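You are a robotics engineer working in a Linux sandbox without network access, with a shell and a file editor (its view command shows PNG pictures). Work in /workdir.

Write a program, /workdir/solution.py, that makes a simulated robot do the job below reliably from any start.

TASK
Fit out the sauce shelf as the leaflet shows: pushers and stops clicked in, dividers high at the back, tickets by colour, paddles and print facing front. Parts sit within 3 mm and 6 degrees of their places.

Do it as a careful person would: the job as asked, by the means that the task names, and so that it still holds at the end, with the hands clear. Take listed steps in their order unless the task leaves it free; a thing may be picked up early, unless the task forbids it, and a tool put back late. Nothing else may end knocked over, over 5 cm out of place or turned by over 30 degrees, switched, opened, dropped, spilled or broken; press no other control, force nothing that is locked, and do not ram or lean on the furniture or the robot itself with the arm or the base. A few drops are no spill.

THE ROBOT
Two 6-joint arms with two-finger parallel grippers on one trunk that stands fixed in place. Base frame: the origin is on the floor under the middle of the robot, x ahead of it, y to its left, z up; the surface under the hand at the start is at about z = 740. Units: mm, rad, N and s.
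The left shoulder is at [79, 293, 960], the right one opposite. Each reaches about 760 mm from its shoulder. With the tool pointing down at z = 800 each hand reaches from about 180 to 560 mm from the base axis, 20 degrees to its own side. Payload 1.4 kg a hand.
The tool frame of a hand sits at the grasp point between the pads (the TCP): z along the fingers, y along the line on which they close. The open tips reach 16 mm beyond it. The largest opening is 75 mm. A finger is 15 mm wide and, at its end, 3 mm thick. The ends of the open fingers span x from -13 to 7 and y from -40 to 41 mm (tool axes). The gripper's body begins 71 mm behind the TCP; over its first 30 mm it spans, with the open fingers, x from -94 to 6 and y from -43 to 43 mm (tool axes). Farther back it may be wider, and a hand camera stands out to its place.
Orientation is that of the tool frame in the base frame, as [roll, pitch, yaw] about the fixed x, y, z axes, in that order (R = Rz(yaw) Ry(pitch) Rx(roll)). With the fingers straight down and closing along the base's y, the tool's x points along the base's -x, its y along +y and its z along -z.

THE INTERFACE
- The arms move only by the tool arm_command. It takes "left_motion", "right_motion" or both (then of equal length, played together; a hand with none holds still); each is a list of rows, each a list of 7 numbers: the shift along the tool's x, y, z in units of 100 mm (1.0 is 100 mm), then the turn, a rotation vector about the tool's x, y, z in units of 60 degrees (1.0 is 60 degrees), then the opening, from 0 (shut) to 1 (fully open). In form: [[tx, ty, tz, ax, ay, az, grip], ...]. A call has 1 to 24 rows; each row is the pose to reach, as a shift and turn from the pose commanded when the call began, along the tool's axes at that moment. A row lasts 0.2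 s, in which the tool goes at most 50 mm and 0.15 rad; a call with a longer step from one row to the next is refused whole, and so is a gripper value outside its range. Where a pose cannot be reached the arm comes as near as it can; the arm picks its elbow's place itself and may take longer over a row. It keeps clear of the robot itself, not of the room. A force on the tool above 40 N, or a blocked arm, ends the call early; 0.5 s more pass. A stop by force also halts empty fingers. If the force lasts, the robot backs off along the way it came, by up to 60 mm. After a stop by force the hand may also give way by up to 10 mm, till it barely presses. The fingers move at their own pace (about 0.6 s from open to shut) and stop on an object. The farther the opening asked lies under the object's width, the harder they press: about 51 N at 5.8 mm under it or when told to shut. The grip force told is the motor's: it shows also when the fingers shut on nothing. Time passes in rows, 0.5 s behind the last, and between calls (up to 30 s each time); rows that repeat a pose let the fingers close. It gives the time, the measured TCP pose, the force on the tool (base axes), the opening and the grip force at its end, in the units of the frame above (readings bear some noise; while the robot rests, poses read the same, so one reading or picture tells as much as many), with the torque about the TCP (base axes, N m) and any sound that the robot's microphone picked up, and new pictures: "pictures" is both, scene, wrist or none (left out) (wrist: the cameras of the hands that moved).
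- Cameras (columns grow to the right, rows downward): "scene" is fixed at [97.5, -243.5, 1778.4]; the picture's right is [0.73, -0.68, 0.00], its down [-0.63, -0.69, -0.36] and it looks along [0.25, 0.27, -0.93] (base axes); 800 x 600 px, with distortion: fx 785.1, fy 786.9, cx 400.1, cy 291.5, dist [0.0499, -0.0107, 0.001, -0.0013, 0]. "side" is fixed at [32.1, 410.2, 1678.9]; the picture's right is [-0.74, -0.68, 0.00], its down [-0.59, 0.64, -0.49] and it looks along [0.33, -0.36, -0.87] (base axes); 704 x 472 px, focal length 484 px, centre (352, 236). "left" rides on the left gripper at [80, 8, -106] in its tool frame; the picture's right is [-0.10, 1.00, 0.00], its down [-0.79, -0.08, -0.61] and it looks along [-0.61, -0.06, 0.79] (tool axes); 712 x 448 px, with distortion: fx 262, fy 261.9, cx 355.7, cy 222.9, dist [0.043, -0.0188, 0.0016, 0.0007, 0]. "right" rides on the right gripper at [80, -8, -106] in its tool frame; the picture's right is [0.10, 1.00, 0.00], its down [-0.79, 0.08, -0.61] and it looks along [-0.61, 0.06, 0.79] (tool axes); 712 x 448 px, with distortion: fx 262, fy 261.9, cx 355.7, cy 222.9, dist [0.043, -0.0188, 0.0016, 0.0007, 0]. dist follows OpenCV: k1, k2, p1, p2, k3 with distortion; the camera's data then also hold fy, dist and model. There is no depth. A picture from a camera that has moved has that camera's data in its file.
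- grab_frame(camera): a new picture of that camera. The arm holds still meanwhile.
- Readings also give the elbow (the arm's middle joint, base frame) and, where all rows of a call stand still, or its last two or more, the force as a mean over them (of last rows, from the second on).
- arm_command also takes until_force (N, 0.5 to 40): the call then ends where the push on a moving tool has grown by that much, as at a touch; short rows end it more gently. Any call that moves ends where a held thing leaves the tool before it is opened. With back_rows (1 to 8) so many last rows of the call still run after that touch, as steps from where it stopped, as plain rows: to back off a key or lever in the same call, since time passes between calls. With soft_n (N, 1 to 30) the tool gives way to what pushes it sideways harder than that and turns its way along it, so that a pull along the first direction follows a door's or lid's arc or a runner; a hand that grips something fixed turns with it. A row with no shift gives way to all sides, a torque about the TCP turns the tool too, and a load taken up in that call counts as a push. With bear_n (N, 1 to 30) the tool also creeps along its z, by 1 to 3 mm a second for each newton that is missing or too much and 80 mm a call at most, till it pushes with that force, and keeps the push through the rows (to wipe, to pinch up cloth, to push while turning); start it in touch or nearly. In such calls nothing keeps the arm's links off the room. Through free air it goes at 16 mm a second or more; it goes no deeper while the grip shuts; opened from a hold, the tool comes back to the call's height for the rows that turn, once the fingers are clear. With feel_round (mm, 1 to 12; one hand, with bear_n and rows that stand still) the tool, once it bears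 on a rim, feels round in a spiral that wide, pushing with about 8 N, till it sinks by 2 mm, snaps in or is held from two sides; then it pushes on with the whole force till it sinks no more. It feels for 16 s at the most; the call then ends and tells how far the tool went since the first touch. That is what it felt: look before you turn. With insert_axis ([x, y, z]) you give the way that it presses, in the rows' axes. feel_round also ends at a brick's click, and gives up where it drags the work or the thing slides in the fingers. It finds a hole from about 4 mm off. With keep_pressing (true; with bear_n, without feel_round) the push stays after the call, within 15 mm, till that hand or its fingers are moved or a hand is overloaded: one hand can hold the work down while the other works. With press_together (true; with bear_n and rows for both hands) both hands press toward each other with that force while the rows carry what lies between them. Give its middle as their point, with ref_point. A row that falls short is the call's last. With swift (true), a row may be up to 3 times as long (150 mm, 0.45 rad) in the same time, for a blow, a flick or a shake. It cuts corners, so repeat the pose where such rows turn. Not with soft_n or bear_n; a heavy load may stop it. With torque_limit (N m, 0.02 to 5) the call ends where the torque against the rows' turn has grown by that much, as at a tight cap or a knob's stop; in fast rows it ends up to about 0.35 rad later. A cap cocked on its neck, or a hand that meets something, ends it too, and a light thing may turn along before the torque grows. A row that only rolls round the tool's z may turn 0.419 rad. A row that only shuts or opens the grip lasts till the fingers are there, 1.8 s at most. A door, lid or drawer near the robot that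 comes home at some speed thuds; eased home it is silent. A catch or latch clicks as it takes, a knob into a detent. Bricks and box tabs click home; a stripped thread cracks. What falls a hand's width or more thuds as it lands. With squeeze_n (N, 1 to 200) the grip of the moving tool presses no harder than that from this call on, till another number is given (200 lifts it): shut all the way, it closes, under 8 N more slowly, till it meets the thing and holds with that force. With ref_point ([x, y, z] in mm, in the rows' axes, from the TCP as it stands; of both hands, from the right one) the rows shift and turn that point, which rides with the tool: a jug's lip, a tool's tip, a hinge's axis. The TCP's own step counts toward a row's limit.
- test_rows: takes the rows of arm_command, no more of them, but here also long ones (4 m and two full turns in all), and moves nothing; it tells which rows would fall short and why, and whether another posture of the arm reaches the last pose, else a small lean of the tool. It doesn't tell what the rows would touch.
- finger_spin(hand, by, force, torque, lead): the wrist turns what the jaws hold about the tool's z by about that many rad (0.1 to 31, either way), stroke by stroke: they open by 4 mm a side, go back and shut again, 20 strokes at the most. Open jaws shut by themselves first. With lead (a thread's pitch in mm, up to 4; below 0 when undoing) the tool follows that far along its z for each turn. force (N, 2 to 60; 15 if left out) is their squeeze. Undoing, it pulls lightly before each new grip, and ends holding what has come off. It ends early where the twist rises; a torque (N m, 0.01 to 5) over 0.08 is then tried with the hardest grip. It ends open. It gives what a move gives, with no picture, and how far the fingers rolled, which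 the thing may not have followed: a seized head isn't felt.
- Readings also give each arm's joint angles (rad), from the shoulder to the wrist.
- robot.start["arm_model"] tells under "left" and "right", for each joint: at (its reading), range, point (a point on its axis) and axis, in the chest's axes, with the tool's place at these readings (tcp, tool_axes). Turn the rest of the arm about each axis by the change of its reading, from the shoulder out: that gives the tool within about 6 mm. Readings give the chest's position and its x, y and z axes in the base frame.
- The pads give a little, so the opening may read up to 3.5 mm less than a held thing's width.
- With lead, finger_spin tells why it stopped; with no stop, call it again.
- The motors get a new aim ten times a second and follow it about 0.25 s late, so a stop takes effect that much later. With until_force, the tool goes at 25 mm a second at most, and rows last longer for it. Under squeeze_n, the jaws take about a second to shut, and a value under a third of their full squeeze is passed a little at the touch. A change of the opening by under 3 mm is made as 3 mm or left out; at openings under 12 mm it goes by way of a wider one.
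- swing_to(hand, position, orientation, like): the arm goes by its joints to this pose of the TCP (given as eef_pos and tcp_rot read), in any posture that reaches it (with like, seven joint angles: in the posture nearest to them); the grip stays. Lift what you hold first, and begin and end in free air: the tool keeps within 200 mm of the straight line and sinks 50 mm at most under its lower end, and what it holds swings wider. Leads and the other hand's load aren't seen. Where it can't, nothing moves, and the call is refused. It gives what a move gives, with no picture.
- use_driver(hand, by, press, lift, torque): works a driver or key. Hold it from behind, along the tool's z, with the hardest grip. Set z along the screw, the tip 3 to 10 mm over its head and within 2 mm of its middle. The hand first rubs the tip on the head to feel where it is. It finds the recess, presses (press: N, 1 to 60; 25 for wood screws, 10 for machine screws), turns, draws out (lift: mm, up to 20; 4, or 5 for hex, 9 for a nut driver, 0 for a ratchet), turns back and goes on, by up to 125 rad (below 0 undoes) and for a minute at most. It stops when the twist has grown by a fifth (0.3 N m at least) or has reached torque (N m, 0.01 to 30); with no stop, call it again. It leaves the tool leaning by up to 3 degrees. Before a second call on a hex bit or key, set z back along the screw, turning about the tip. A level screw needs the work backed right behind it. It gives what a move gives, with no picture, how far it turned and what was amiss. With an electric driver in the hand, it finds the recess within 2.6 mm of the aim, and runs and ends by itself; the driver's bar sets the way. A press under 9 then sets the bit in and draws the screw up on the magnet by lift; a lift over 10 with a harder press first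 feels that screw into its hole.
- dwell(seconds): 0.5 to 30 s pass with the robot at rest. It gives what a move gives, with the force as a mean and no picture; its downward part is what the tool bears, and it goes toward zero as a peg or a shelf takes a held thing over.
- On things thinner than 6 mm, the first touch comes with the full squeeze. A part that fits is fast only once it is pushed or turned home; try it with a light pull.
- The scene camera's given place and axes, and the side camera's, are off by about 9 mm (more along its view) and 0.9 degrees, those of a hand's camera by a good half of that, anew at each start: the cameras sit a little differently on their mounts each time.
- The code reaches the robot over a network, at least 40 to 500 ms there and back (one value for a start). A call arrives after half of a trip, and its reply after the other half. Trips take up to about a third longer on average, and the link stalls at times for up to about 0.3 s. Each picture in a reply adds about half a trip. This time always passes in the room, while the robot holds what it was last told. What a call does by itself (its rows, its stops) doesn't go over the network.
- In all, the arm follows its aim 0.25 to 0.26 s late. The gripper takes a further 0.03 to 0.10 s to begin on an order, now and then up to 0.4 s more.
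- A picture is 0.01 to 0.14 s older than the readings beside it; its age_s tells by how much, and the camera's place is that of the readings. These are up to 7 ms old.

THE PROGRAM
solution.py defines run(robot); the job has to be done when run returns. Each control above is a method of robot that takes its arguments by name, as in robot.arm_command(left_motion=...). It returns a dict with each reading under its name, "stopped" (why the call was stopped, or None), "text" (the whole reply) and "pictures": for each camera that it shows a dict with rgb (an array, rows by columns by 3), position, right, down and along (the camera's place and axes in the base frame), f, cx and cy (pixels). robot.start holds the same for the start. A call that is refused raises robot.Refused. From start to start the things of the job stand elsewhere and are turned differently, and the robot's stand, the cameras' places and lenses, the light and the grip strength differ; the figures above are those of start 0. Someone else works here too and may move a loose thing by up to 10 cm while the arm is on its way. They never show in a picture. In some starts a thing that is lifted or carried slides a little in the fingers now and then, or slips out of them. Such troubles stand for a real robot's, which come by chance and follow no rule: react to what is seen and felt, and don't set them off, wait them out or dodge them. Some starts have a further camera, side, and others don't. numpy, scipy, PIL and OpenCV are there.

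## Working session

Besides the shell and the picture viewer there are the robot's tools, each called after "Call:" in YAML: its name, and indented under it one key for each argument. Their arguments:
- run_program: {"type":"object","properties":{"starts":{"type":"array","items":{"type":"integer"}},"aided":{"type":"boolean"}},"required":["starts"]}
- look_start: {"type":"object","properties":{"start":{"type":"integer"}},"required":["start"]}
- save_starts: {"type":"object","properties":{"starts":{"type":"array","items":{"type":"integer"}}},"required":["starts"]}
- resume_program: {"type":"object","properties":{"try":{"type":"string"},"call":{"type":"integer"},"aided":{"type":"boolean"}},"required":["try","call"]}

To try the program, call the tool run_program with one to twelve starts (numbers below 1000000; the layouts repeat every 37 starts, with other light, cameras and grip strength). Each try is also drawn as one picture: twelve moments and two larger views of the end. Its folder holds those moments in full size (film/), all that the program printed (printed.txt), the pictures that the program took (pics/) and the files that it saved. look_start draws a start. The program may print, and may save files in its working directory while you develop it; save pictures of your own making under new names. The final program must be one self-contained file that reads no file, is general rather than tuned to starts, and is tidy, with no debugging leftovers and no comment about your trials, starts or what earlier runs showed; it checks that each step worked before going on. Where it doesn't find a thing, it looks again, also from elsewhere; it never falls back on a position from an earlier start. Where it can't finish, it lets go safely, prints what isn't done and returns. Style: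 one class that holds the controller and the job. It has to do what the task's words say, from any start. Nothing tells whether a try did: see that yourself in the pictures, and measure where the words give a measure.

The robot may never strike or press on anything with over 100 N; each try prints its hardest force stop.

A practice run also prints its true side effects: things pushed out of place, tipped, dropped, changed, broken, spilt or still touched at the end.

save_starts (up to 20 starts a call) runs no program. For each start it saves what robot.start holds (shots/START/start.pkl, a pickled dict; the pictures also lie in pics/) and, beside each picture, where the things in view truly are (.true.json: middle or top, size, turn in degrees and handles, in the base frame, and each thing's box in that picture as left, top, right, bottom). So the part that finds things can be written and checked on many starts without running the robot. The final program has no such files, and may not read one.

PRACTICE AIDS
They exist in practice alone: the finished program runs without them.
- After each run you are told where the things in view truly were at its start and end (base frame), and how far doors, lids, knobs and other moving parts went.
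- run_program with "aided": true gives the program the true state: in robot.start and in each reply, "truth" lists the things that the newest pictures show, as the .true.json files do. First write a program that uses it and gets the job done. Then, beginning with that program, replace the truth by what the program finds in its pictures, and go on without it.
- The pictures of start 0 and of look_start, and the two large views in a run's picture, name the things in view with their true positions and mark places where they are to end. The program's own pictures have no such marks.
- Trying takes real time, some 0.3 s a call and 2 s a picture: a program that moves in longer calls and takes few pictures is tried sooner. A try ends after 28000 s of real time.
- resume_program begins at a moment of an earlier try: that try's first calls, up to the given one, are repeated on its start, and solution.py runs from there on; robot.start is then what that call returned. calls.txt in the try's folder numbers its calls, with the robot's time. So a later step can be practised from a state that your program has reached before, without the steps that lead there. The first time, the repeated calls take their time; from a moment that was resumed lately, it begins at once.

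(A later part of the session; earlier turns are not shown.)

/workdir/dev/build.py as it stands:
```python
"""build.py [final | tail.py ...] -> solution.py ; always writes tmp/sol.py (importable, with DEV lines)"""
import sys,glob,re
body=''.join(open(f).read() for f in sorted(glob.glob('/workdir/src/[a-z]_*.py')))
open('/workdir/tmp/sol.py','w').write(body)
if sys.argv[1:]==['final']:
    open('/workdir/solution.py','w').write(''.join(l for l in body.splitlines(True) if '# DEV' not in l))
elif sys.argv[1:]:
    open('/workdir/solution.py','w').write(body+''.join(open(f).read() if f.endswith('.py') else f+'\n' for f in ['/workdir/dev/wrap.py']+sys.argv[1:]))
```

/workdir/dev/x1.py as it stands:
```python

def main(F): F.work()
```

```bash
cd /workdir && cat src/d_vision.py
```

```text
    # ------------------------------------------------------------ seeing

    def snap(self, camera):
        """A new picture, taken once the arms have come to rest."""
        self.take_reading(self.robot.dwell(seconds=.5))
        reading = self.robot.grab_frame(camera=camera.name)
        for arm in self.arms:
            arm.hand.shape = hand_shape(self.reading[arm.side + "_finger_gap"], arm.sense)
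        return self.view_of(camera, reading["pictures"][camera.name])

    def view_of(self, camera, picture):
        return Record(camera=camera, T=self.where(camera),
                      hands=[(arm.hand.shape, self.where(arm.hand, camera)) for arm in self.arms],
                      image=cv2.GaussianBlur(picture["rgb"].astype(np.float32), (0, 0), .6),
                      focal=(picture["f"], picture.get("fy", picture["f"])), centre=(picture["cx"], picture["cy"]),
                      dist=picture.get("dist", np.zeros(5)))

    def scenery(self, view, thing):
        """All other things, in the camera's frame."""
        return [hand for hand in view.hands if not thing.arm] + [
            (other.shape, inv(view.T) @ self.where(other)) for other in self.things()
            if other is not thing and not (thing.whole and other in self.fitted())]

    def form_of(self, thing):
        """The shape by which a thing is best recognised where it is now."""
        return (self.held(thing) and thing.shape.held or not thing.parent and thing.shape.loose
                or thing.whole or thing.shape)

    def outline(self, view, form, T, scenery):
        """The points of a shape's outline that the camera should see, and the change of colour at each."""
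        eye = inv(T)[:3, 3]
        rays, pixels = unit(form.points - eye), project(view, carry(T, form.points))
        on = np.flatnonzero((np.einsum("nfi,ni->nf", form.faces, rays).prod(1) < 0) & in_frame(view, pixels))
        on = on[np.unique(np.c_[form.line[on], pixels[on] // 1.5], axis=0, return_index=True)[1]]
        faces, radius = form.faces[on], form.radius[on]
        outward = unit(np.cross(form.along[on], rays[on]))
        outward *= np.sign((outward * faces.sum(1)).sum(1, keepdims=True))
        points = form.points[on] + radius * (outward - faces.sum(1) / (1 + faces.prod(1).sum(1, keepdims=True)))
        pixel = norm(points - eye, axis=1, keepdims=True) / view.focal[0]
        depth, _ = cast([(form, T, -.15)] + [(*other, 1.5) for other in scenery], np.zeros(3),
                        carry(T, form.points[on]))
        beside = carry(T, form.points[on] + 2 * pixel * outward)
        beyond, behind = cast([(form, T, 0)] + [(*other, 0) for other in scenery], np.zeros(3), beside)
        unknown = np.isinf(beyond) & ~self.hits_table(view, beside, 55)
        behind[unknown] = COLOURS["room"]
        own = np.array([body.colour for body in form.solids])[form.owner[on]]
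        faint = norm(own - behind, axis=1) < 45
        contrast = unit(np.where(faint[:, None], 1, own - behind - form.by_hue * (own - behind).mean(1)[:, None]))
        seen = (depth >= 1) & (~faint | (own == COLOURS["clear"]).all(1))
        return Record(points=points[seen], along=form.along[on][seen], outward=outward[seen],
                      faces=faces[seen], owner=form.owner[on][seen],  # DEV
                      line=form.line[on][seen], contrast=contrast[seen], faint=faint[seen],
                      say=np.where(faint | unknown, .35, 1)[seen])

    def off_table(self, points):
        """How far points lie outside the part of the table on which the things stood at first."""
        return (points[:, :2] @ self.table[:, :2].T + self.table[:, 2]).max(1)

    def hits_table(self, view, rays, margin):
        rays = rays @ view.T[:3, :3].T
        return self.off_table(view.T[:3, 3] + rays * (view.T[2, 3] - TABLE_Z) / np.maximum(-rays[:, 2:], 1e-3)) < margin

    def guesses(self, view, rim, T, cov, blur):
        """A few steps, within cov, that bring the outline near to edges of the picture."""
        some = self.random.permutation(len(rim.points))[:160]
        points, normals = rim.points[some], trace(view, rim, T)[1][some]
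        slope = np.array([carry(T @ step_pose(1e-4 * e) - T, points) for e in np.eye(6)]) / 1e-4
        root, kept, scale = np.linalg.cholesky(cov), np.zeros((1, 6)), 1.2
        for _ in range(4):
            width = np.clip(blur * scale / 4, 1, 6)
            image = cv2.GaussianBlur(view.image, (0, 0), width * .7)
            draws = np.vstack([kept, kept[self.random.integers(len(kept), size=1200)]
                               + scale * self.random.normal(size=(1200, 6))])
            moved = project(view, carry(T, points) + np.tensordot(draws @ root.T, slope, 1))
            fall = ((sample(image, moved - width * normals) - sample(image, moved + width * normals))
                    * rim.contrast[some]).sum(2)
            score = np.tanh(np.where(rim.faint[some], np.abs(fall), fall) / 30).mean(1) - .003 * (draws ** 2).sum(1)
            kept, scale = draws[np.argsort(-score)[:25]], scale * .45
        return kept[[0, 4, 12]] @ root.T

    def refine(self, view, form, T, cov, scenery, step, reaches):
        """Fits the outline to the edges by least squares, starting from the pose T moved by step."""
        fit = Record(step=step, share=0., count=0)
        for turn, reach in enumerate(reaches):
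            if turn % 2 == 0:
                fit.rim = self.outline(view, form, T @ step_pose(fit.step), scenery)
            if len(fit.rim.points) < 15:
                return Record(step=step, share=0., count=0)
            pixels, normals, rate = trace(view, fit.rim, T @ step_pose(fit.step))
            offset, strength = seek_edges(view, fit.rim, pixels, normals, reach)
            wanted, miss = offset + rate @ fit.step, offset
            for width in (reach, reach / 2, reach / 3, reach / 3):
                trust = np.clip(strength / 8 - .2, 0, 1) / (1 + (miss / width) ** 2) ** 2
                shared = .2 ** 2 + (.12 * norm(rate[:, :3], axis=1)) ** 2       # the error common to an edge
                weights = trust / (.4 ** 2 + np.bincount(fit.rim.line, trust)[fit.rim.line] * shared / 2)
                fit.weight, fit.pull = rate.T * weights @ rate, rate.T * weights @ wanted
                fit.step = np.linalg.solve(inv(cov) + fit.weight, fit.pull)
                miss = wanted - rate @ fit.step
            fit.good = (np.abs(miss) < np.maximum(1.1, .4 * norm(rate[:, :3], axis=1))) & (strength > 3)
            fit.share, fit.count = np.average(fit.good, weights=fit.rim.say), len(miss)
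        return fit

    def best_fit(self, view, thing, noise=spread(.1, .1, .1, .06, .06, .06)):
        """Fits a thing near where it is expected; None if too little of it is in view."""
        (T, slope), form = self.relation(thing, view.camera), self.form_of(thing)
        cov, scenery = slope @ self.cov @ slope.T + noise, self.scenery(view, thing)
        rim = self.outline(view, form, T, scenery)
        if len(rim.points) < 25:
            return None
        rate = trace(view, rim, T)[2]
        blur = np.sqrt(np.quantile(((rate @ cov) * rate).sum(1), .7))
        steps = [np.zeros(6), *(self.guesses(view, rim, T, cov, blur) if blur > 2 else ())]
        fits = [self.refine(view, form, T, cov, scenery, step, (6, 4, 3, 2.5)) for step in steps]
        fits.append(self.refine(view, form, T, cov, scenery, np.zeros(6), (2, 2.5)))
        for fit in fits:
            fit.slope, fit.noise = slope, noise
            fit.share *= min(2 * fit.count / len(rim.points), 1) * (fit.step @ inv(cov) @ fit.step < 60)
        self.note("fit", view, thing, T, cov, max(fits, key=lambda fit: fit.share), blur)  # DEV
        return max(fits, key=lambda fit: fit.share)

    def accept(self, view, fit, least=.7):
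        """Takes a fit into the filter if the picture bears out that share of its outline."""
        if fit is None or fit.share < least:
            return False
        self.correct(fit.slope, fit.weight, fit.pull, fit.noise)
        view.T = self.where(view.camera)
        view.hands = [(arm.hand.shape, self.where(arm.hand, view.camera)) for arm in self.arms]
        return True

    def observe(self, view, thing, least=.7):
        return self.accept(view, self.best_fit(view, thing), least)

    def matches(self, view, placed, stances, centre, reach, grain, count=1):
        """Where on the table, within reach of centre, the picture looks like the shapes: (score, pose) pairs."""
        eye, foot = view.T[:3, 3], pose(*centre, TABLE_Z)
        corners = np.vstack([carry(foot @ stance @ T, form.corners) for stance in stances for form, T in placed])
        level = corners[:, 2].mean()
        shadows = eye + (corners - eye) * (level - eye[2]) / (corners[:, 2:] - eye[2])
        half, shifts = int(np.abs(shadows[:, :2] - centre).max() / grain) + 6, int(reach / grain)

        def grid(n):
            xy = np.moveaxis(np.mgrid[-n:n + 1, -n:n + 1], 0, 2) * grain + centre
            return np.dstack([xy, np.full(xy.shape[:2], level)])

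        rays = carry(inv(view.T), grid(half + shifts))
        pixels = project(view, rays)
        seen = in_frame(view, pixels)
        seen[seen] = cast([(*hand, 4) for hand in view.hands], np.zeros(3), rays[seen])[0] > 1
        if not seen.any():
            return []
        ground = tone(sample(view.image, pixels))
        ground[~seen] = np.median(ground[seen], axis=0)
        found = []
        for stance in stances:
            depth, colour = cast([(form, foot @ stance @ T, 0) for form, T in placed], eye,
                                 grid(half).reshape(-1, 3) - eye)
            mask = cv2.dilate(np.isfinite(depth).reshape(2 * half + 1, -1).astype(np.float32), np.ones((9, 9)))
            model = cv2.GaussianBlur(tone(colour).reshape(*mask.shape, 3), (0, 0), .8)
            score = likeness(ground, model, mask)
            for _ in range(count):
                row, column = np.unravel_index(score.argmax(), score.shape)
                shift = pose((row - shifts) * grain, (column - shifts) * grain)
                found.append((score[row, column], shift @ foot @ stance))
                cv2.circle(score, (int(column), int(row)), int(40 / grain), -1, -1)
        return found

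    def vacant(self, thing, T, margin):
        """Whether a thing at T would have its middle clear of the robot and, by margin, of all known things."""
        middle = carry(T, [thing.shape.middle])
        return ahead_of_robot(middle) > 15 and all(
            distance(other.shape.solids, carry(inv(self.where(other)), middle)) > margin - 7 * (other in self.holders)
            for other in self.things())

    def search(self, views, thing, centre, reach):
        """Seeks a thing of unknown pose on the table, within reach of centre; all the views have to agree."""
        self.put(thing, None, None)
        placed = [(thing.shape, np.eye(4))] + [(part.shape, part.T) for part in self.parts if part.parent is thing]
        if thing.name in ("shelf", "rack"):
            grain, rough = 3, [pose(yaw=yaw) for yaw in (-14, 0, 14)]
            fine = [pose(yaw=yaw) for yaw in range(-20, 21, 5)]
        else:
            grain, rough, fine = 2, stances(thing.shape, 120), stances(thing.shape, 15)

        def ranked(*how):
            return sorted((match for view in views for match in self.matches(view, placed, *how)), key=lambda m: -m[0])

        best = 0, None
        spots = [(score, T) for score, T in ranked(rough, np.array(centre), reach, 4, 6) if self.vacant(thing, T, 15)]
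        for _, guess in distinct(spots, thing, 35, 4)[:5]:
            for score, T in distinct(ranked(fine, carry(guess, thing.shape.middle)[:2], 24, grain), thing, 35, .35):
                share = self.agreement(views, thing, T) if score > .4 and self.vacant(thing, T, 15) else 0
                self.note("try", thing, T, score, share)  # DEV
                if share > .7 and share + score / 2 > best[0]:
                    best = share + score / 2, T
            if best[0] > 1.15:
                break
        if best[0]:
            self.put(thing, None, best[1], on_table(best[1], 5, 7))
        return bool(best[0])

    def agreement(self, views, thing, T):
        """The share of a thing's outline that the views show, if it stands at about T."""
        cov = on_table(T, 4, 6) + spread(2, 2, 2, .5, .5, .5)
        fits = [self.refine(view, self.form_of(thing), inv(view.T) @ T, cov, self.scenery(view, thing),
                            np.zeros(6), (8, 5, 3, 2.5)) for view in views]
        shares = [fit.share for fit in fits if fit.count > 45]
        return np.mean(shares) if len(shares) >= min(2, len(views)) else 0.

    def evidence(self, view, part):
        """A grid of rays, each with how much more it shows the part than the scenery, and the scenery's depth."""
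        rays = np.dstack([*np.mgrid[-170:171, -110:111] / 130, np.ones((341, 221))])
        pixels = project(view, rays)
        seen, rays = tone(sample(view.image, pixels)).reshape(-1, 3), rays.reshape(-1, 3)
        depth, colour = cast([(*other, 1) for other in self.scenery(view, part)], np.zeros(3), rays)
        sure = in_frame(view, pixels).ravel() & (np.isfinite(depth) | self.hits_table(view, rays, 50))
        expected = tone(colour)
        for shade in np.unique(colour[sure], axis=0):
            same = sure & (colour == shade).all(1)
            expected[same] = np.median(seen[same], axis=0)
        own = tone(part.shape.solids[0].colour) + np.median((expected - tone(colour))[sure], axis=0)
        if part.name in ("ticket", "header"):
            sure = in_frame(view, pixels).ravel()
        odds = np.tanh((norm(seen - expected, axis=1) - norm(seen - own, axis=1)) / .15).clip(-.7) * sure
        odds = cv2.morphologyEx(odds.reshape(341, 221), cv2.MORPH_CLOSE, np.ones((5, 5)))
        return np.dstack([odds, depth.clip(0, 9999).reshape(odds.shape)]).astype(np.float32)

    def cover(self, view, evidence, points, turns, middles):
        """How much evidence a part, given by points round its middle, covers in each of many poses."""
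        middles, turns = carry(inv(view.T), middles), view.T[:3, :3].T @ turns.as_matrix()
        area = np.abs(np.einsum("ni,nij->nj", unit(middles), turns)) @ unit(1 / points.std(0))
        points = points @ turns.transpose(0, 2, 1) + middles[:, None]
        found = sample(evidence, 130 * points[..., 1::-1] / np.maximum(points[..., 2:], 1) + (110, 170))
        return area * (found[..., 0] * (points[..., 2] < found[..., 1] + 4)).mean(1)

    def landings(self, views, part, centre):
        """Poses near centre in which a fallen part explains the views, with their scores."""
        form, hinge, count = part.shape, unit(np.array(KINDS[part.name].feet[1])), 30000
        maps, points = [self.evidence(view, part) for view in views], filling(form, 90, self.random) - form.middle

        def rate(turns, middles):
            covers = [self.cover(view, found, points, turns, middles) for view, found in zip(views, maps)]
            return np.mean(covers, 0) - (norm(middles[:, :2] - centre, axis=1) / 400) ** 2

        wild = self.random.uniform(0, 1, (count, 1)) ** 2
        turns = (Rotation.from_rotvec(self.random.normal(0, (.3, .3, 2), (count, 3)) * wild)
                 * Rotation.from_matrix(part.last[:3, :3])
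                 * Rotation.from_rotvec(self.random.normal(0, 1.2, (count, 1)) * hinge))
        middles = np.r_[centre, 0] + self.random.normal(size=(count, 3)) * (25 + 75 * wild)
        middles[:, 2] = TABLE_Z + self.random.uniform(0, 25, count) - (turns.as_matrix()[:, 2] @ points.T).min(1)
        order = np.argsort(-rate(turns, middles))
        cells = np.c_[middles[:, :2] // 25, turns.as_matrix()[:, 2, 2].round()][order]
        kept = order[np.sort(np.unique(cells, axis=0, return_index=True)[1])[:80]]
        levers = 1.7 * np.sqrt(points.var(0).sum() - points.var(0))
        for number, scale in enumerate(np.geomspace(6, .7, 24)):
            steps = self.random.normal(0, scale, (2400, 6)) * (np.arange(2400) % 30 > 0)[:, None]
            if number == 6:                 # the worst poses make way for the best ones, turned over
                kept[-24:] = np.tile(kept[:8], 3)
                steps[-720:, 3:] += np.diag(np.pi * levers).repeat(240, 0)
            turns = turns[kept.repeat(30)] * Rotation.from_rotvec(steps[:, 3:] / levers)
            middles = middles[kept.repeat(30)] + steps[:, :3]
            scores = rate(turns, middles)
            kept = scores.reshape(80, 30).argmax(1) + 30 * np.arange(80)
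            kept = kept[np.argsort(-scores[kept])]
        self.maps = maps  # DEV
        return [(scores[k], pose(*middles[k]) @ step_pose(np.r_[0, 0, 0, turns[k].as_rotvec()]) @ pose(*-form.middle))
                for k in kept]

    def search_fallen(self, views, part, centre):
        """Seeks a part that has fallen near centre: it may lie or lean on anything, or have come straight down."""
        best, upright = (0, None), pose(*part.last[:2, 3], TABLE_Z, np.degrees(np.arctan2(*part.last[1::-1, 0])))
        across = np.cross(unit(np.array(KINDS[part.name].feet[1])), (0, 0, 1))
        below = [(.2, upright @ pose(*side * across[:2], z)) for side in (-7, 0, 7) for z in (0, 11, 22)]
        for score, T in below + distinct(self.landings(views, part, centre), part, 20, .5):
            share, T = self.triangulate(views, part, T, spread(4, 4, 4, 6, 6, 6))
            self.note("try", part, T, score, share)  # DEV
            if share > .8 - min(score, .5) / 3 and share + score / 2 > best[0] and self.vacant(part, T, 1):
                best = share + score / 2, T
        if best[0]:
            T = self.triangulate(views, part, best[1], spread(4, 4, 4, 9, 9, 9))[1]
            turn = 90 / norm(part.shape.corners - part.shape.middle, axis=1).max()
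            self.put(part, None, T @ self.way_round(views, part, T), spread(2, 2, 2, turn, turn, turn))
            self.observe(views[-1], part)

    def way_round(self, views, part, T):
        """The half turn, if any, that a part's outline leaves open, judged by its print and its last pose."""
        def odds(turn):
            U, last = T @ turn, part.last
            prior = U[2, 2] * last[2, 2] + .2 * U[:3, 1] @ last[:3, 1] - norm((U - last)[:2, 3]) / 60
            return prior + sum(5 * self.lettering(view, part, inv(view.T) @ U) for view in views if part.name in PRINT)

        upside_down = pose(z=part.shape.corners[:, 2].max(), roll=180)
        turns = [np.eye(4), pose(yaw=180), upside_down, upside_down @ pose(yaw=180)]
        return max(turns[:dict(stop=4, ticket=4, header=2).get(part.name, 1)], key=odds)

    def lettering(self, view, part, T):
        """Positive if there is print where a part at T should have it, negative if not, zero if that is hidden."""
        rays = carry(T, list(itertools.product(*PRINT[part.name])))
        depth, _ = cast([(*other, 4) for other in self.scenery(view, part)], np.zeros(3), rays)
        pixels = project(view, rays).reshape(33, 6, 2)
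        hidden = ((1 - depth) * norm(rays, axis=1) > 8).reshape(33, 6) | ~in_frame(view, pixels)
        if hidden.any(1).mean() > .7 or unit(rays.mean(0)) @ T[:3, 0] < .25:
            return 0.
        return np.tanh(norm(sample(view.image, pixels)[~hidden.any(1)].std(0).mean(0)) / 22) - .5

    def triangulate(self, views, thing, T, cov):
        """Fits a thing near T to all the views at once: the share of its outline that they show, and its pose."""
        step = np.zeros(6)
        for reach in (8, 5, 3, 2.5):
            fits = [self.refine(view, self.form_of(thing), inv(view.T) @ T @ step_pose(step), cov * (reach / 8) ** 4,
                                self.scenery(view, thing), np.zeros(6), [reach]) for view in views]
            fits = [fit for fit in fits if fit.count > 30]
            if len(fits) < 2:
                return 0., T
            weight = sum(fit.weight for fit in fits)
            step = np.linalg.solve(inv(cov) + weight, sum(fit.pull for fit in fits) + weight @ step)
        return np.mean([fit.share for fit in fits]), T @ step_pose(step)

    def slides(self, thing):
        """Where a thing may have slid unseen: poses, each with a covariance. A held one may swing at the fingertips."""
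        T = thing.T
        if not self.held(thing):
            seated = thing.parent and (thing.clicked or thing.name != "pusher")
            return [(T, 4 * in_seat(thing) if seated else on_table(T, 6, 5))]
        sink = np.r_[-15 * self.where(thing)[2, :3], 0, 0, 0]
        swung = [pose(z=12, pitch=angle) @ pose(z=-12) @ T @ step_pose(sink) for angle in (-50, -25, 25, 50)]
        return [(T, in_hand(T, 4, 10)), (T, np.outer(sink, sink)), (T, in_hand(T, 10, 20)),
                *((U, in_hand(U, 6, 10)) for U in swung)]

    def measure(self, view, thing):
        """Observes a thing that may have slid: True if it is there, False if not, None if it is hidden."""
        if self.held(thing):
            self.loosen(thing, in_hand(thing.T, .5, 1))
        first, T, cov = self.best_fit(view, thing), thing.T, self.cov
        if first is None:
            return None
        tries = [(max(.7, first.share + .15), first, T, cov)]
        for U, slide in self.slides(thing) if first.share < .75 else ():
            thing.T, self.cov = U, cov.copy()
            self.loosen(thing, slide)
            fit = self.best_fit(view, thing, spread(1, 1, 1, .3, .3, .3))
            if fit and fit.count > first.count / 2:
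                tries.append((fit.share - .05 * (U is not T), fit, U, self.cov))
        _, fit, thing.T, self.cov = max(tries, key=lambda tried: tried[0])
        if self.cov is not cov:  # DEV
            self.note("SLID", self.label(thing), pose_step(inv(T) @ thing.T @ step_pose(fit.step)) * [1, 1, 1, 57, 57, 57], "swung" * (thing.T is not T))  # DEV
        return self.accept(view, fit, .5)

    def look(self, arm, *things):
        """Takes a picture from the hand, gets its bearings from what stands around, and measures the things."""
        view = self.snap(arm.camera)
        for holder in sorted(filter(self.known, self.holders), key=lambda holder: norm((holder.T - view.T)[:3, 3])):
            if holder not in things:
                self.observe(view, holder)
        view.missing = [thing for thing in things if self.measure(view, thing) is False]
        return view
```

```bash
cd /workdir && cat src/f_plan.py src/g_handle.py | head -c 29000
```

```text
    # ------------------------------------------------------------ planning

    def posture_costs(self, arm, hands):
        """How awkward each hand pose is; infinite where the arm cannot take it, or not lift from it."""
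        shift = pose(*arm.chain.origin) @ inv(arm.base.T)
        q = np.stack([joint_angles(arm.chain, shift @ pose(z=z) @ hands) for z in (0, 35)]) - arm.errors[0]
        margin = np.minimum(q - arm.chain.low, arm.chain.high - q).min((0, -1))
        stretch = (.42 / np.maximum(q[..., 2].min(0), .1)) ** 4
        pitch = np.degrees(np.arctan2(-hands[..., 2, 0], -hands[..., 2, 2]))
        usable = (margin > .1) & (-50 < pitch) & (pitch < 70) & (hands[..., 2, 2] < -.25)
        tilt = ((pitch - 15) / 35) ** 2 + 2 * hands[..., 2, 1] ** 2
        return np.where(usable, tilt + .15 / np.maximum(margin, .1) + stretch, np.inf)

    def hold_costs(self, part, grasps, poses):
        """Each arm paired with each grasp, and what these holds cost with the part in each of the poses."""
        holds, hands = list(itertools.product(self.arms, grasps)), poses[:, None] @ np.array([g.T for g in grasps])
        costs = np.hstack([self.posture_costs(arm, hands) for arm in self.arms]) + [grasp.cost for _, grasp in holds]
        for arm, shunned in part.shunned:
            costs += [3 * (other is arm and norm(pose_step(inv(shunned.T) @ grasp.T) * [1, 1, 1, 60, 60, 60]) < 20)
                      for other, grasp in holds]
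        return holds, costs

    def clearance(self, arm, part, place, grasp, play):
        """The room round the hand when it holds a part at a place or opens by play; its body's counts half."""
        hand, room = pose(z=4 * grasp.by_tips) @ place @ grasp.T, np.inf
        shut, opened = hand_shape(grasp.width, arm.sense), hand_shape(grasp.width + play, arm.sense)
        if separation([*opened.solids, arm.housing], part.shape, inv(grasp.T)) < 3:
            return 0.
        others = [(thing.shape, inv(hand) @ self.where(thing)) for thing in self.things()
                  if thing is not part and norm((self.where(thing) - hand)[:2, 3]) < 360]
        for solids, share in (([*opened.untraced, *shut.untraced, arm.housing], .5), (opened.traced + shut.traced, 1)):
            corners = carry(hand, np.vstack([body.corners for body in solids]))
            room = min(room, ahead_of_robot(corners), share * (corners[:, 2].min() - TABLE_Z))
            for form, T in others:
                gap = separation(solids, form, T) if room > 0 else 0
                room = min(room, max(share * gap, 1.4 + gap / 12 if form is self.header.shape else 0))   # it gives way
        return room

    @staticmethod
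    def hands_apart(part, *holds):
        """The room between two hands that hold a part, and between them and the part when they open."""
        rooms = []
        for (arm, grasp), (other, other_grasp) in itertools.permutations(holds):
            opened = [*hand_shape(grasp.width + GRASP_PLAY, arm.sense).solids, arm.housing]
            shut, T = hand_shape(other_grasp.width, other.sense), inv(grasp.T) @ other_grasp.T
            rooms += [separation(opened, part.shape, inv(grasp.T)), separation(opened, shut, T),
                      separation(hand_shape(grasp.width, arm.sense).traced, shut, T),
                      distance(opened, carry(T, other.housing.corners)) / 2]
        return min(rooms)

    def free_spots(self, part):
        """Spots on the table that are clear of all other things."""
        others = [(thing.shape.solids, inv(self.where(thing))) for thing in self.things() if thing is not part]
        points = np.array(list(itertools.product(range(200, 620, 45), range(-560, 560, 45), [TABLE_Z + 8])))
        return [pose(*point[:2], TABLE_Z) for point in points[self.off_table(points) < -15]
                if all(distance(solids, carry(T, [point])) > 50 for solids, T in others)]

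    def rests(self, part):
        """Places where a part can be put down on its way: (holder, pose on it) pairs."""
        if part.name == "divider":
            places = [(self.shelf, pose(0, y, 11)) for y in DIVIDER_ROWS]
        elif part.name == "stop":
            places = [(self.small_rack, pose(x, 48)) for x in (-60, 0, 60)]
        elif part.name == "ticket":
            places = [(self.shelf, pose(-106, y, 10)) for y in LANES.values()]
            places += [(self.small_rack, pose(x, y)) for x in (-60, 0, 60) for y in (-48, 48)]
        elif part.name == "pusher":
            spots = [(self.shelf, pose(-22, y, 14)) for y in LANES.values()]
            spots += [(None, spot) for spot in self.free_spots(part)]
            ups = np.array([(0, 0, 1), (1, 0, 0), self.where(part)[2, :3]])
            ways = [T for T in stances(part.shape, 30) if (ups @ T[2, :3]).max() > .95]
            return [(holder, spot @ way) for holder, spot in spots for way in ways]
        else:
            places = []
        return [(holder, T) for holder, T in places
                if all(norm((self.where(holder) @ T - self.where(thing))[:3, 3]) > 15 for thing in self.things())]

    def meetings(self, part, giver, grasp):
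        """Poses in the air in which one hand can offer a part, and what each hold of the other hand costs there."""
        hands = np.array([pose(400, y, TABLE_Z + 230, pitch=-pitch, roll=-giver.sense * roll) @ tool_pose(0, 0, 0, yaw)
                          for y in (-90, 0, 90) for pitch in (0, 25, 50) for roll in (10, 30, 50, 70)
                          for yaw in range(0, 360, 15)])
        poses = hands @ inv(grasp)
        holds, costs = self.hold_costs(part, KINDS[part.name].grasps, poses)
        costs += self.posture_costs(giver, hands)[:, None] + [np.inf if arm is giver else 0 for arm, _ in holds]
        apart = giver.sense * (poses[:, 1] @ np.transpose([g.T[:, 2] for _, g in holds]) - hands[:, 1, 2:3])
        return poses, costs + np.where(apart > .7, 4 / np.maximum(apart, .7) ** 2, np.inf)

    def plan(self, part, goal, giver=None, giving=None):
        """The first move of the best way to bring a part to its goal, from where it is or out of a giver's grasp."""
        places = [(part.parent, part.T), (self.shelf, goal), *self.rests(part)]
        poses = np.array([self.where(holder) @ T if holder else T for holder, T in places])
        kind = KINDS[part.name]
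        holds, costs = self.hold_costs(part, kind.grasps, poses)
        if giver:
            meetings, meeting_costs = self.meetings(part, giver, giving.T)
            costs[0] = meeting_costs.min(0)
        detour = 4 + norm(poses[:, :2, 3] - poses[0, :2, 3], axis=1) / 400
        checked = set()
        while len(checked) < 1500:
            total, layers, best = np.r_[0, np.full(len(places) - 1, np.inf)], [], (np.inf, 0)
            for moves in range(1, 5):
                taken = total[:, None] + costs
                put = taken.min(0) + costs
                layers.append((taken.argmin(0), put.argmin(1)))
                total = put.min(1) + detour
                best = min(best, (total[1], moves))
                total[:2] = np.inf
            (cost, moves), place, steps = best, 1, []
            if cost == np.inf:
                break
            for sources, means in layers[moves - 1::-1]:
                steps += [(place, means[place]), (sources[means[place]], means[place])]
                place = steps[-1][0]
            if checked.issuperset(steps):
                place, hold = steps[-2]
                return Record(cost=cost, part=part, arm=holds[hold][0], grasp=holds[hold][1], tries=0,
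                              source=places[place if giver else 0], target=places[place],
                              meeting=meetings[meeting_costs[:, hold].argmin()] if giver else None)
            for place, hold in set(steps) - checked:
                checked.add((place, hold))
                arm, grasp = holds[hold]
                if giver and place == 0:
                    costs[place, hold] += tightness(self.hands_apart(part, (giver, giving), (arm, grasp)))
                    continue
                play = RELEASE_PLAY if place == 1 else GRASP_PLAY
                costs[place, hold] += tightness(self.clearance(arm, part, poses[place], grasp, play))
                q, hardest = self.angles_for(arm, poses[place] @ grasp.T), 30 if place == 1 and kind.clicks else 8
                for force, weight in ((8, 1), (hardest, .3)):
                    aim = self.lean(arm, q, (-1, 0, -force), poses[place, :3, 3])
                    costs[place, hold] += weight * self.cramp(arm, aim)
        return None

    def nearer_place(self, part, arm, grasp):
        """A pose in easy reach in which a hand can lay down a part that lies awkwardly, or None."""
        place = self.where(part)
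        way = max(stances(part.shape, 15), key=lambda T: np.sum(T[:3, :3] * place[:3, :3]))
        spots = [spot @ way for spot in self.free_spots(part) if norm((spot - place)[:2, 3]) > 100]
        for T in sorted(spots, key=lambda T: abs(norm((T - arm.base.T)[:2, 3]) - 320)):
            if (np.isfinite(self.posture_costs(arm, T @ grasp.T)) and self.clearance(arm, part, T, grasp, 30) > 1
                    and all(separation(part.shape.solids, thing.shape, inv(T) @ self.where(thing)) > 15
                            for thing in self.things())):
                return T
        return None

    def picks(self, part, place):
        """The best moves that take up a part that lies at a place; they have no target yet."""
        kind, moves = KINDS[part.name], []
        holds, (costs,) = self.hold_costs(part, kind.nips + kind.grasps[::3], place[None])
        for hold in np.flatnonzero(np.isfinite(costs)):
            arm, grasp = holds[hold]
            cost = costs[hold] + tightness(self.clearance(arm, part, place, grasp, GRASP_PLAY))
            if cost < 35:
                moves.append(Record(cost=cost, part=part, arm=arm, grasp=grasp, tries=0, source=(part.parent, part.T)))
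        return sorted(moves, key=lambda move: move.cost)[:16]

    def plan_pick(self, part, goal):
        """A move that picks a fallen part up, for the other hand to take over or else to lay it down nearer."""
        moves = self.picks(part, self.where(part))
        for move in moves:
            sequel = self.plan(part, goal, move.arm, move.grasp)
            move.cost, move.target = move.cost + (sequel.cost if sequel else np.inf), (self.other(move.arm).hand, None)
        if any(move.cost < np.inf for move in moves):
            return min(moves, key=lambda move: move.cost)
        for move in moves:
            move.target = None, self.nearer_place(part, move.arm, move.grasp)
            if move.target[1] is not None:
                return move
        return None

    def free_ways(self, part):
        """Level shifts by which a part can slide from where it lies, without meeting anything or leaving the table."""
        place, others = self.where(part), [thing for thing in self.things() if thing is not part]
        along = unit(place[:3, :3] @ KINDS[part.name].feet[1] * (1, 1, 0))
        ways = [carry(pose(yaw=yaw), length * along) for length in (35, 65, 100) for yaw in range(0, 360, 45)]
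        return [way for way in ways if self.off_table(carry(place, [part.shape.middle]) + way) < 0 and all(
            separation(part.shape.solids, thing.shape, inv(pose(*share * way[:2], 5) @ place) @ self.where(thing)) > 0
            for share in (.3, .6, 1) for thing in others)]

    def plan_drag(self, part, _goal):
        """A move in which the fingertips press on a part that lies hemmed in and drag it to where it can be picked."""
        place, moves = self.where(part), []
        spot = inv(place) @ pose(*carry(place, part.shape.middle) + (0, 0, 10))
        touches = [Record(T=spot @ pose(roll=roll, pitch=-pitch) @ tool_pose(0, 0, 14.5, yaw), width=0, cost=0,
                          by_tips=False) for roll in (-25, 0, 25) for pitch in (0, 25) for yaw in (-90, 0, 90)]
        for way in self.free_ways(part):
            ends = np.array([place, pose(*way) @ place])
            picks, (holds, costs) = self.picks(part, ends[1]), self.hold_costs(part, touches, ends)
            for (arm, touch), cost in zip(holds, costs.sum(0) + norm(way) / 20):
                if picks and cost < np.inf:
                    cost += picks[0].cost + sum(tightness(self.clearance(arm, part, T, touch, 0)) for T in ends)
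                    moves.append(Record(cost=cost, part=part, arm=arm, grasp=touch, way=way, target=None))
        return min((move for move in moves if move.cost < np.inf), key=lambda move: move.cost, default=None)
    # ------------------------------------------------------------ handling

    def holds(self, arm):
        return abs(self.reading[arm.side + "_finger_gap"] - arm.grasp.width + 1) < 2.8

    def require(self, arm, *things):
        """Measures things from the hand and tells if it saw them; one that has left its place is to be sought."""
        missing = self.look(arm, *things).missing
        for thing in missing:
            if not self.held(thing):
                thing.doubted = (thing.parent or thing).doubted = True
                thing.shunned.clear()
                raise RuntimeError(f"the {thing.name} isn't where it was")
        if arm.load and not self.holds(arm):
            raise RuntimeError(f"the {arm.load.name} has left the hand")
        return not missing

    def take_over(self, arm, part):
        """The part now rides in the hand, whose pads have centred it and, unless it is at their tips, squared it."""
        arm.load, T, slack = part, inv(arm.grasp.T), 3 if arm.grasp.by_tips else .25
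        self.hand_to(part, arm.hand, seen_from(T, spread(.7, 3, .7, 4, 1, 4)))
        weight = inv(seen_from(T, spread(99, .6 * slack, 99, slack, 99, slack)))
        self.correct(self.relation(part, arm.hand)[1], weight, weight @ pose_step(inv(part.T) @ T), 0)

    def grip(self, arm, part, grasp):
        """Takes a part from above, or head-on out of the other hand; a grasp that fails is shunned later."""
        def at(way):
            hand = self.where(part) @ grasp.T
            back = np.array((0, 0, -1)) if self.held(part) else unit(hand[2, :3] * (1, 0, 1))
            return self.raised(arm, hand @ pose(*way * back), 0)

        arm.gap, arm.grasp = min(grasp.width + GRASP_PLAY, FULL_GAP), grasp
        part.shunned.append((arm, grasp))
        if self.held(part):
            self.travel(arm, at(110))
            self.glide(arm, at(45))
        else:
            self.engage(arm)
            self.travel(arm, self.raised(arm, at(45), 72))
        self.require(arm, part)
        self.glide(arm, at(28), 10)
        self.settle(arm, at(0), 1.5, 8)
        self.look(arm, part)
        self.note("grasp", part.name, pose_step(grasp.T @ self.where(part, arm.hand)) * [1, 1, 1, 57, 57, 57])  # DEV
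        if norm((at(0) - self.where(arm.hand))[:3, 3]) > 2:
            self.settle(arm, at(0), 1.5, 8)
        if grasp.by_tips:
            self.glide(arm, at(-7), 3)
        self.open_to(arm, 0)
        if not self.holds(arm):
            part.doubted = not self.held(part)
            self.note("gap", self.reading[arm.side + "_finger_gap"])  # DEV
            raise RuntimeError(f"the hand missed the {part.name}")
        part.shunned.pop()
        self.take_over(arm, part)

    def drag(self, arm, part, touch, way):
        """Presses the shut fingertips on a part and drags it by way; it is then to be measured anew."""
        arm.gap, part.doubted = 0., True
        self.engage(arm)
        self.travel(arm, self.raised(arm, self.where(part) @ touch.T @ pose(z=-50), 0))
        self.require(arm, part)
        hand, shares = self.where(part) @ touch.T, np.linspace(-.3, 1, 14).clip(0)
        self.settle(arm, hand, 2, 8)
        hands = [pose(*share * way[:2], -8) @ hand for share in shares]
        forces = np.outer(np.minimum(10 * shares, 3), unit(way)) - (0, 0, 5)
        self.play(arm, [self.lean(arm, self.angles_for(arm, T), force, T[:3, 3]) for T, force in zip(hands, forces)])
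        moved = pose(*(self.where(arm.hand) - hand)[:2, 3]) @ self.where(part)
        self.note("dragged", way, (moved - self.where(part))[:3, 3], (self.where(arm.hand) - hand)[2, 3])  # DEV
        self.put(part, None, moved, on_table(moved, 5, 5) + spread(2, 2, 2, 2, 2, 2))
        self.relax(arm)
        self.glide(arm, self.raised(arm, self.where(arm.hand) @ pose(z=-50), 0), 10)
        self.require(arm, part)

    def hand_over(self, giver, goal):
        """Passes the held part to the other hand, which takes it in a way that serves the goal."""
        part = giver.load
        move = self.plan(part, goal, giver, Record(T=inv(part.T), width=giver.grasp.width))
        if not move:
            raise RuntimeError(f"the other hand can't take the {part.name} over")
        self.note("move over", move.arm.side, "cost", float(move.cost), move.grasp.T[:3, 3], move.grasp.T[:3, 2], "at", move.meeting[:3, 3], (move.meeting @ inv(part.T))[:3, 2], (move.meeting @ move.grasp.T)[:3, 2], move.target[1] is goal)  # DEV
        self.engage(giver)
        self.travel(giver, move.meeting @ inv(part.T))
        self.require(giver, part)
        self.grip(move.arm, part, move.grasp)
        self.move, giver.load = move, None
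        self.open_to(giver, giver.grasp.width + RELEASE_PLAY)
        self.glide(giver, self.where(giver.hand) @ pose(z=-80), 12)
        self.loosen(part, in_hand(part.T, 1, 3))
        self.require(move.arm, part)

    def lift(self, arm):
        self.glide(arm, pose(z=22) @ self.where(arm.hand), 6)
        self.glide(arm, self.raised(arm, pose(z=30) @ self.where(arm.hand), 0))
        self.require(arm, arm.load)
        self.note("held", arm.load.name, pose_step(arm.grasp.T @ arm.load.T) * [1, 1, 1, 57, 57, 57], self.reading[arm.side + "_finger_gap"])  # DEV

    def relax(self, arm):
        self.play(arm, np.linspace(arm.aim, arm.q + arm.bias, 4)[1:])

    def let_go(self, arm, holder, T, cov):
        """Opens the hand on a part that rests at T on its holder, and draws it up."""
        self.relax(arm)
        self.open_to(arm, arm.grasp.width + RELEASE_PLAY)
        self.put(arm.load, holder, T, cov)
        arm.load = None
        self.glide(arm, pose(z=40) @ self.where(arm.hand), 10)

    def feet(self, arm, holder, T):
        """Where the feet of the held part belong, and by how much they are off."""
        feet = KINDS[arm.load.name].feet
        wanted = carry(self.where(holder) @ T, feet)
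        return wanted, carry(self.where(arm.load), feet) - wanted

    def over(self, arm, holder, T, height):
        """The hand pose that has the held part by height over its place."""
        return pose(z=height) @ (self.where(holder) @ T if holder else T) @ inv(arm.load.T)

    def wiggle(self, arm, holder, T, down, size=1., push=np.zeros((2, 2))):
        """Pushes each foot down and sideways while a further sideways push circles once."""
        kind, (wanted, miss) = KINDS[arm.load.name], self.feet(arm, holder, T)
        q = self.angles_for(arm, self.over(arm, holder, T, miss[:, 2].mean()))
        angles = self.random.normal(self.random.uniform(0, 2 * np.pi), norm(kind.feet[0]) / 70, 2)
        angles = angles + np.pi / 2 * np.arange(4)[:, None]
        circles = size * kind.wiggle * np.dstack([np.cos(angles), np.sin(angles)])
        share = .5 + np.clip((miss[:, 2] - miss[:, 2].mean()) / 3, -.5, .5)
        self.play(arm, [self.eased(arm, self.lean(arm, q, np.c_[push + circle, -down * share], wanted), down)
                        for circle in [*circles, 0]])
        miss = self.feet(arm, holder, T)[1]
        self.note("wiggle", down, miss.ravel(), push.ravel(), self.reading[arm.side + "_contact_force"], self.reading.get("heard"))  # DEV
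        return miss

    def is_in(self, part, holder, T):
        """Whether a part stands with its feet down in the place T."""
        off = self.where(part, holder) - T
        miss = carry(off, KINDS[part.name].feet)
        return miss[:, 2].max() < 4 and norm(miss, axis=1).max() < 9 and norm(off[:3, 2]) < .25

    def feel_in(self, arm, holder, T):
        """Lowers the held part on its place and wiggles it for as long as it sinks."""
        kind, push, heights = KINDS[arm.load.name], np.zeros((2, 2)), []
        self.settle(arm, self.over(arm, holder, T, kind.depth + 3), 1.5, 6, carry(arm.load.T, kind.feet))
        self.glide(arm, self.over(arm, holder, T, kind.depth - 2.5), 3)
        miss = self.feet(arm, holder, T)[1]
        self.note("above", miss.ravel())  # DEV
        while not heights or miss[:, 2].max() > 4 and (len(heights) < 5 or heights[-1] < heights[-3] - .8):
            miss = self.wiggle(arm, holder, T, 7 if miss[:, 2].max() < kind.depth - 3 else 4,
                               .8 + .2 * min(len(heights), 4), push)
            push = np.clip(push - .1 * np.clip(miss[:, :2], -2, 2), -1, 1)
            heights.append(miss[:, 2].mean())
        self.loosen(holder, on_table(holder.T, .7, .2))

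    def watchers(self, arm):
        """The hands that are to watch the held part; if its own sees it edge-on, the other one comes to its side."""
        if arm.grasp.width > 10:
            return [arm]
        other, (x, y, _) = self.other(arm), self.where(arm.hand)[:3, 3]
        other.gap, spot = FULL_GAP, pose(x, y, yaw=50 * arm.sense) @ tool_pose(-260, 0, TABLE_Z, pitch=35)
        self.travel(other, self.raised(other, spot, 145))
        return [other, arm]

    def examine(self, watchers, holder, part):
        """Measures a held part, which may have slid or swung in the fingers; False if it isn't seen."""
        self.loosen(part, in_hand(part.T, 1, 3))
        return all([self.require(arm, holder, part) for arm in watchers])

    def gauge(self, arm, holder, T):
        """A foot that stays out stands on the rim, which tells how far from the camera the held part is."""
        part, kind = arm.load, KINDS[arm.load.name]
        ray = np.r_[unit(self.where(arm.camera, part)[:3, 3]), 0, 0, 0]
        self.loosen(part, 4 * np.outer(ray, ray))
        heights = self.feet(arm, holder, T)[1][:, 2]
        rise = np.r_[0, 0, 1, np.cross(kind.feet[heights.argmax()], (0, 0, 1))]
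        before = part.T  # DEV
        self.correct(self.relation(part, holder)[1], np.outer(rise, rise),
                     rise * np.clip(kind.depth - .7 - heights.max(), -3, 3), 0)
        self.note("gauge", heights, pose_step(inv(before) @ part.T) * [1, 1, 1, 57, 57, 57])  # DEV

    def press_home(self, arm, holder, T):
        """Pushes the held part down; one that should click gets more and more force until it does."""
        if not (KINDS[arm.load.name].clicks and holder is self.shelf):
            self.wiggle(arm, holder, T, 8)
            return True
        for force in (14, 22, 30, 36):
            self.wiggle(arm, holder, T, force)
            if arm.load.clicked:
                return True
        return False

    def seat(self, arm, holder, T):
        """Feels the held part into its place, a little farther off at each try, pushes it home and lets go."""
        part, kind = arm.load, KINDS[arm.load.name]
        self.engage(arm)
        if not self.is_in(part, holder, T):
            part.clicked = False
            self.travel(arm, self.over(arm, holder, T, kind.depth + 22))
        watchers = self.watchers(arm)
        for scatter in (0, 0, .7, 1.2, 1.5, 1.5):
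            if not self.is_in(part, holder, T):
                self.examine(watchers, holder, part)
                if part.name == "pusher" and norm((arm.grasp.T @ part.T)[:3, 3]) > 22:
                    raise RuntimeError("the pusher hangs too loosely to be pressed in")
                self.feel_in(arm, holder, pose(*self.random.normal(0, scatter, 2)) @ T)
            if not self.is_in(part, holder, T):
                self.gauge(arm, holder, T)
            elif self.press_home(arm, holder, T):
                if part.clicked or self.examine(watchers, holder, part) and self.is_in(part, holder, T):
                    self.note("in", self.feet(arm, holder, T)[1].ravel(), pose_step(inv(T) @ self.where(part, holder))[3:] * 57)  # DEV
                    return self.let_go(arm, holder, T, in_seat(part))
            self.relax(arm)
            self.glide(arm, self.over(arm, holder, T, kind.depth + 11), 6)
        raise RuntimeError(f"the {part.name} doesn't go in")

    def set_down(self, arm, holder, T):
        """Stands the held part on a level surface and lets go."""
        part = arm.load
        self.engage(arm)
        self.travel(arm, self.over(arm, holder, T, 18))
        self.require(arm, part)
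        self.settle(arm, self.over(arm, holder, T, 3), 2, 6)
        self.play(arm, [self.lean(arm, self.angles_for(arm, self.over(arm, holder, T, -1)), (0, 0, -force),
                                  carry(self.where(part), part.shape.middle)) for force in (2, 3, 4)])
        self.let_go(arm, holder, T, on_table(T, 2.5, 3))

    def back_off(self, arm):
        """After a mishap: lets go of what isn't properly held or has clicked in, and rises into free air."""
        arm.bias = np.zeros(6)
        if arm.load and not self.holds(arm):
            self.put(arm.load, None, self.where(arm.load))
            arm.load.doubted, arm.load = True, None
        if arm.load and arm.load.clicked:
            self.let_go(arm, *self.move.target, in_seat(arm.load))
        self.relax(arm)
        if not arm.load:
            self.open_to(arm, max(arm.gap, self.reading[arm.side + "_finger_gap"] + 5))
        self.glide(arm, self.raised(arm, pose(z=10) @ self.where(arm.hand), 90), 10)
```

```bash
cd /workdir && export OMP_NUM_THREADS=1 && python dev/build.py final && awk 'length>120' solution.py | head && python -m pyflakes solution.py; python dev/build.py dev/x1.py && python -c "import ast;ast.parse(open('solution.py').read())" && cp -r src tmp/src_054 && df -h /workdir | tail -1 && python -c "
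for s in list(range(508,518))+[532,533]: print(s,s%37,end='; ')"
```

```text
/dev/vda        252G  4.5G   77G   6% /
508 27; 509 28; 510 29; 511 30; 512 31; 513 32; 514 33; 515 34; 516 35; 517 36; 532 14; 533 15; 
python3.13: No module named pyflakes
```

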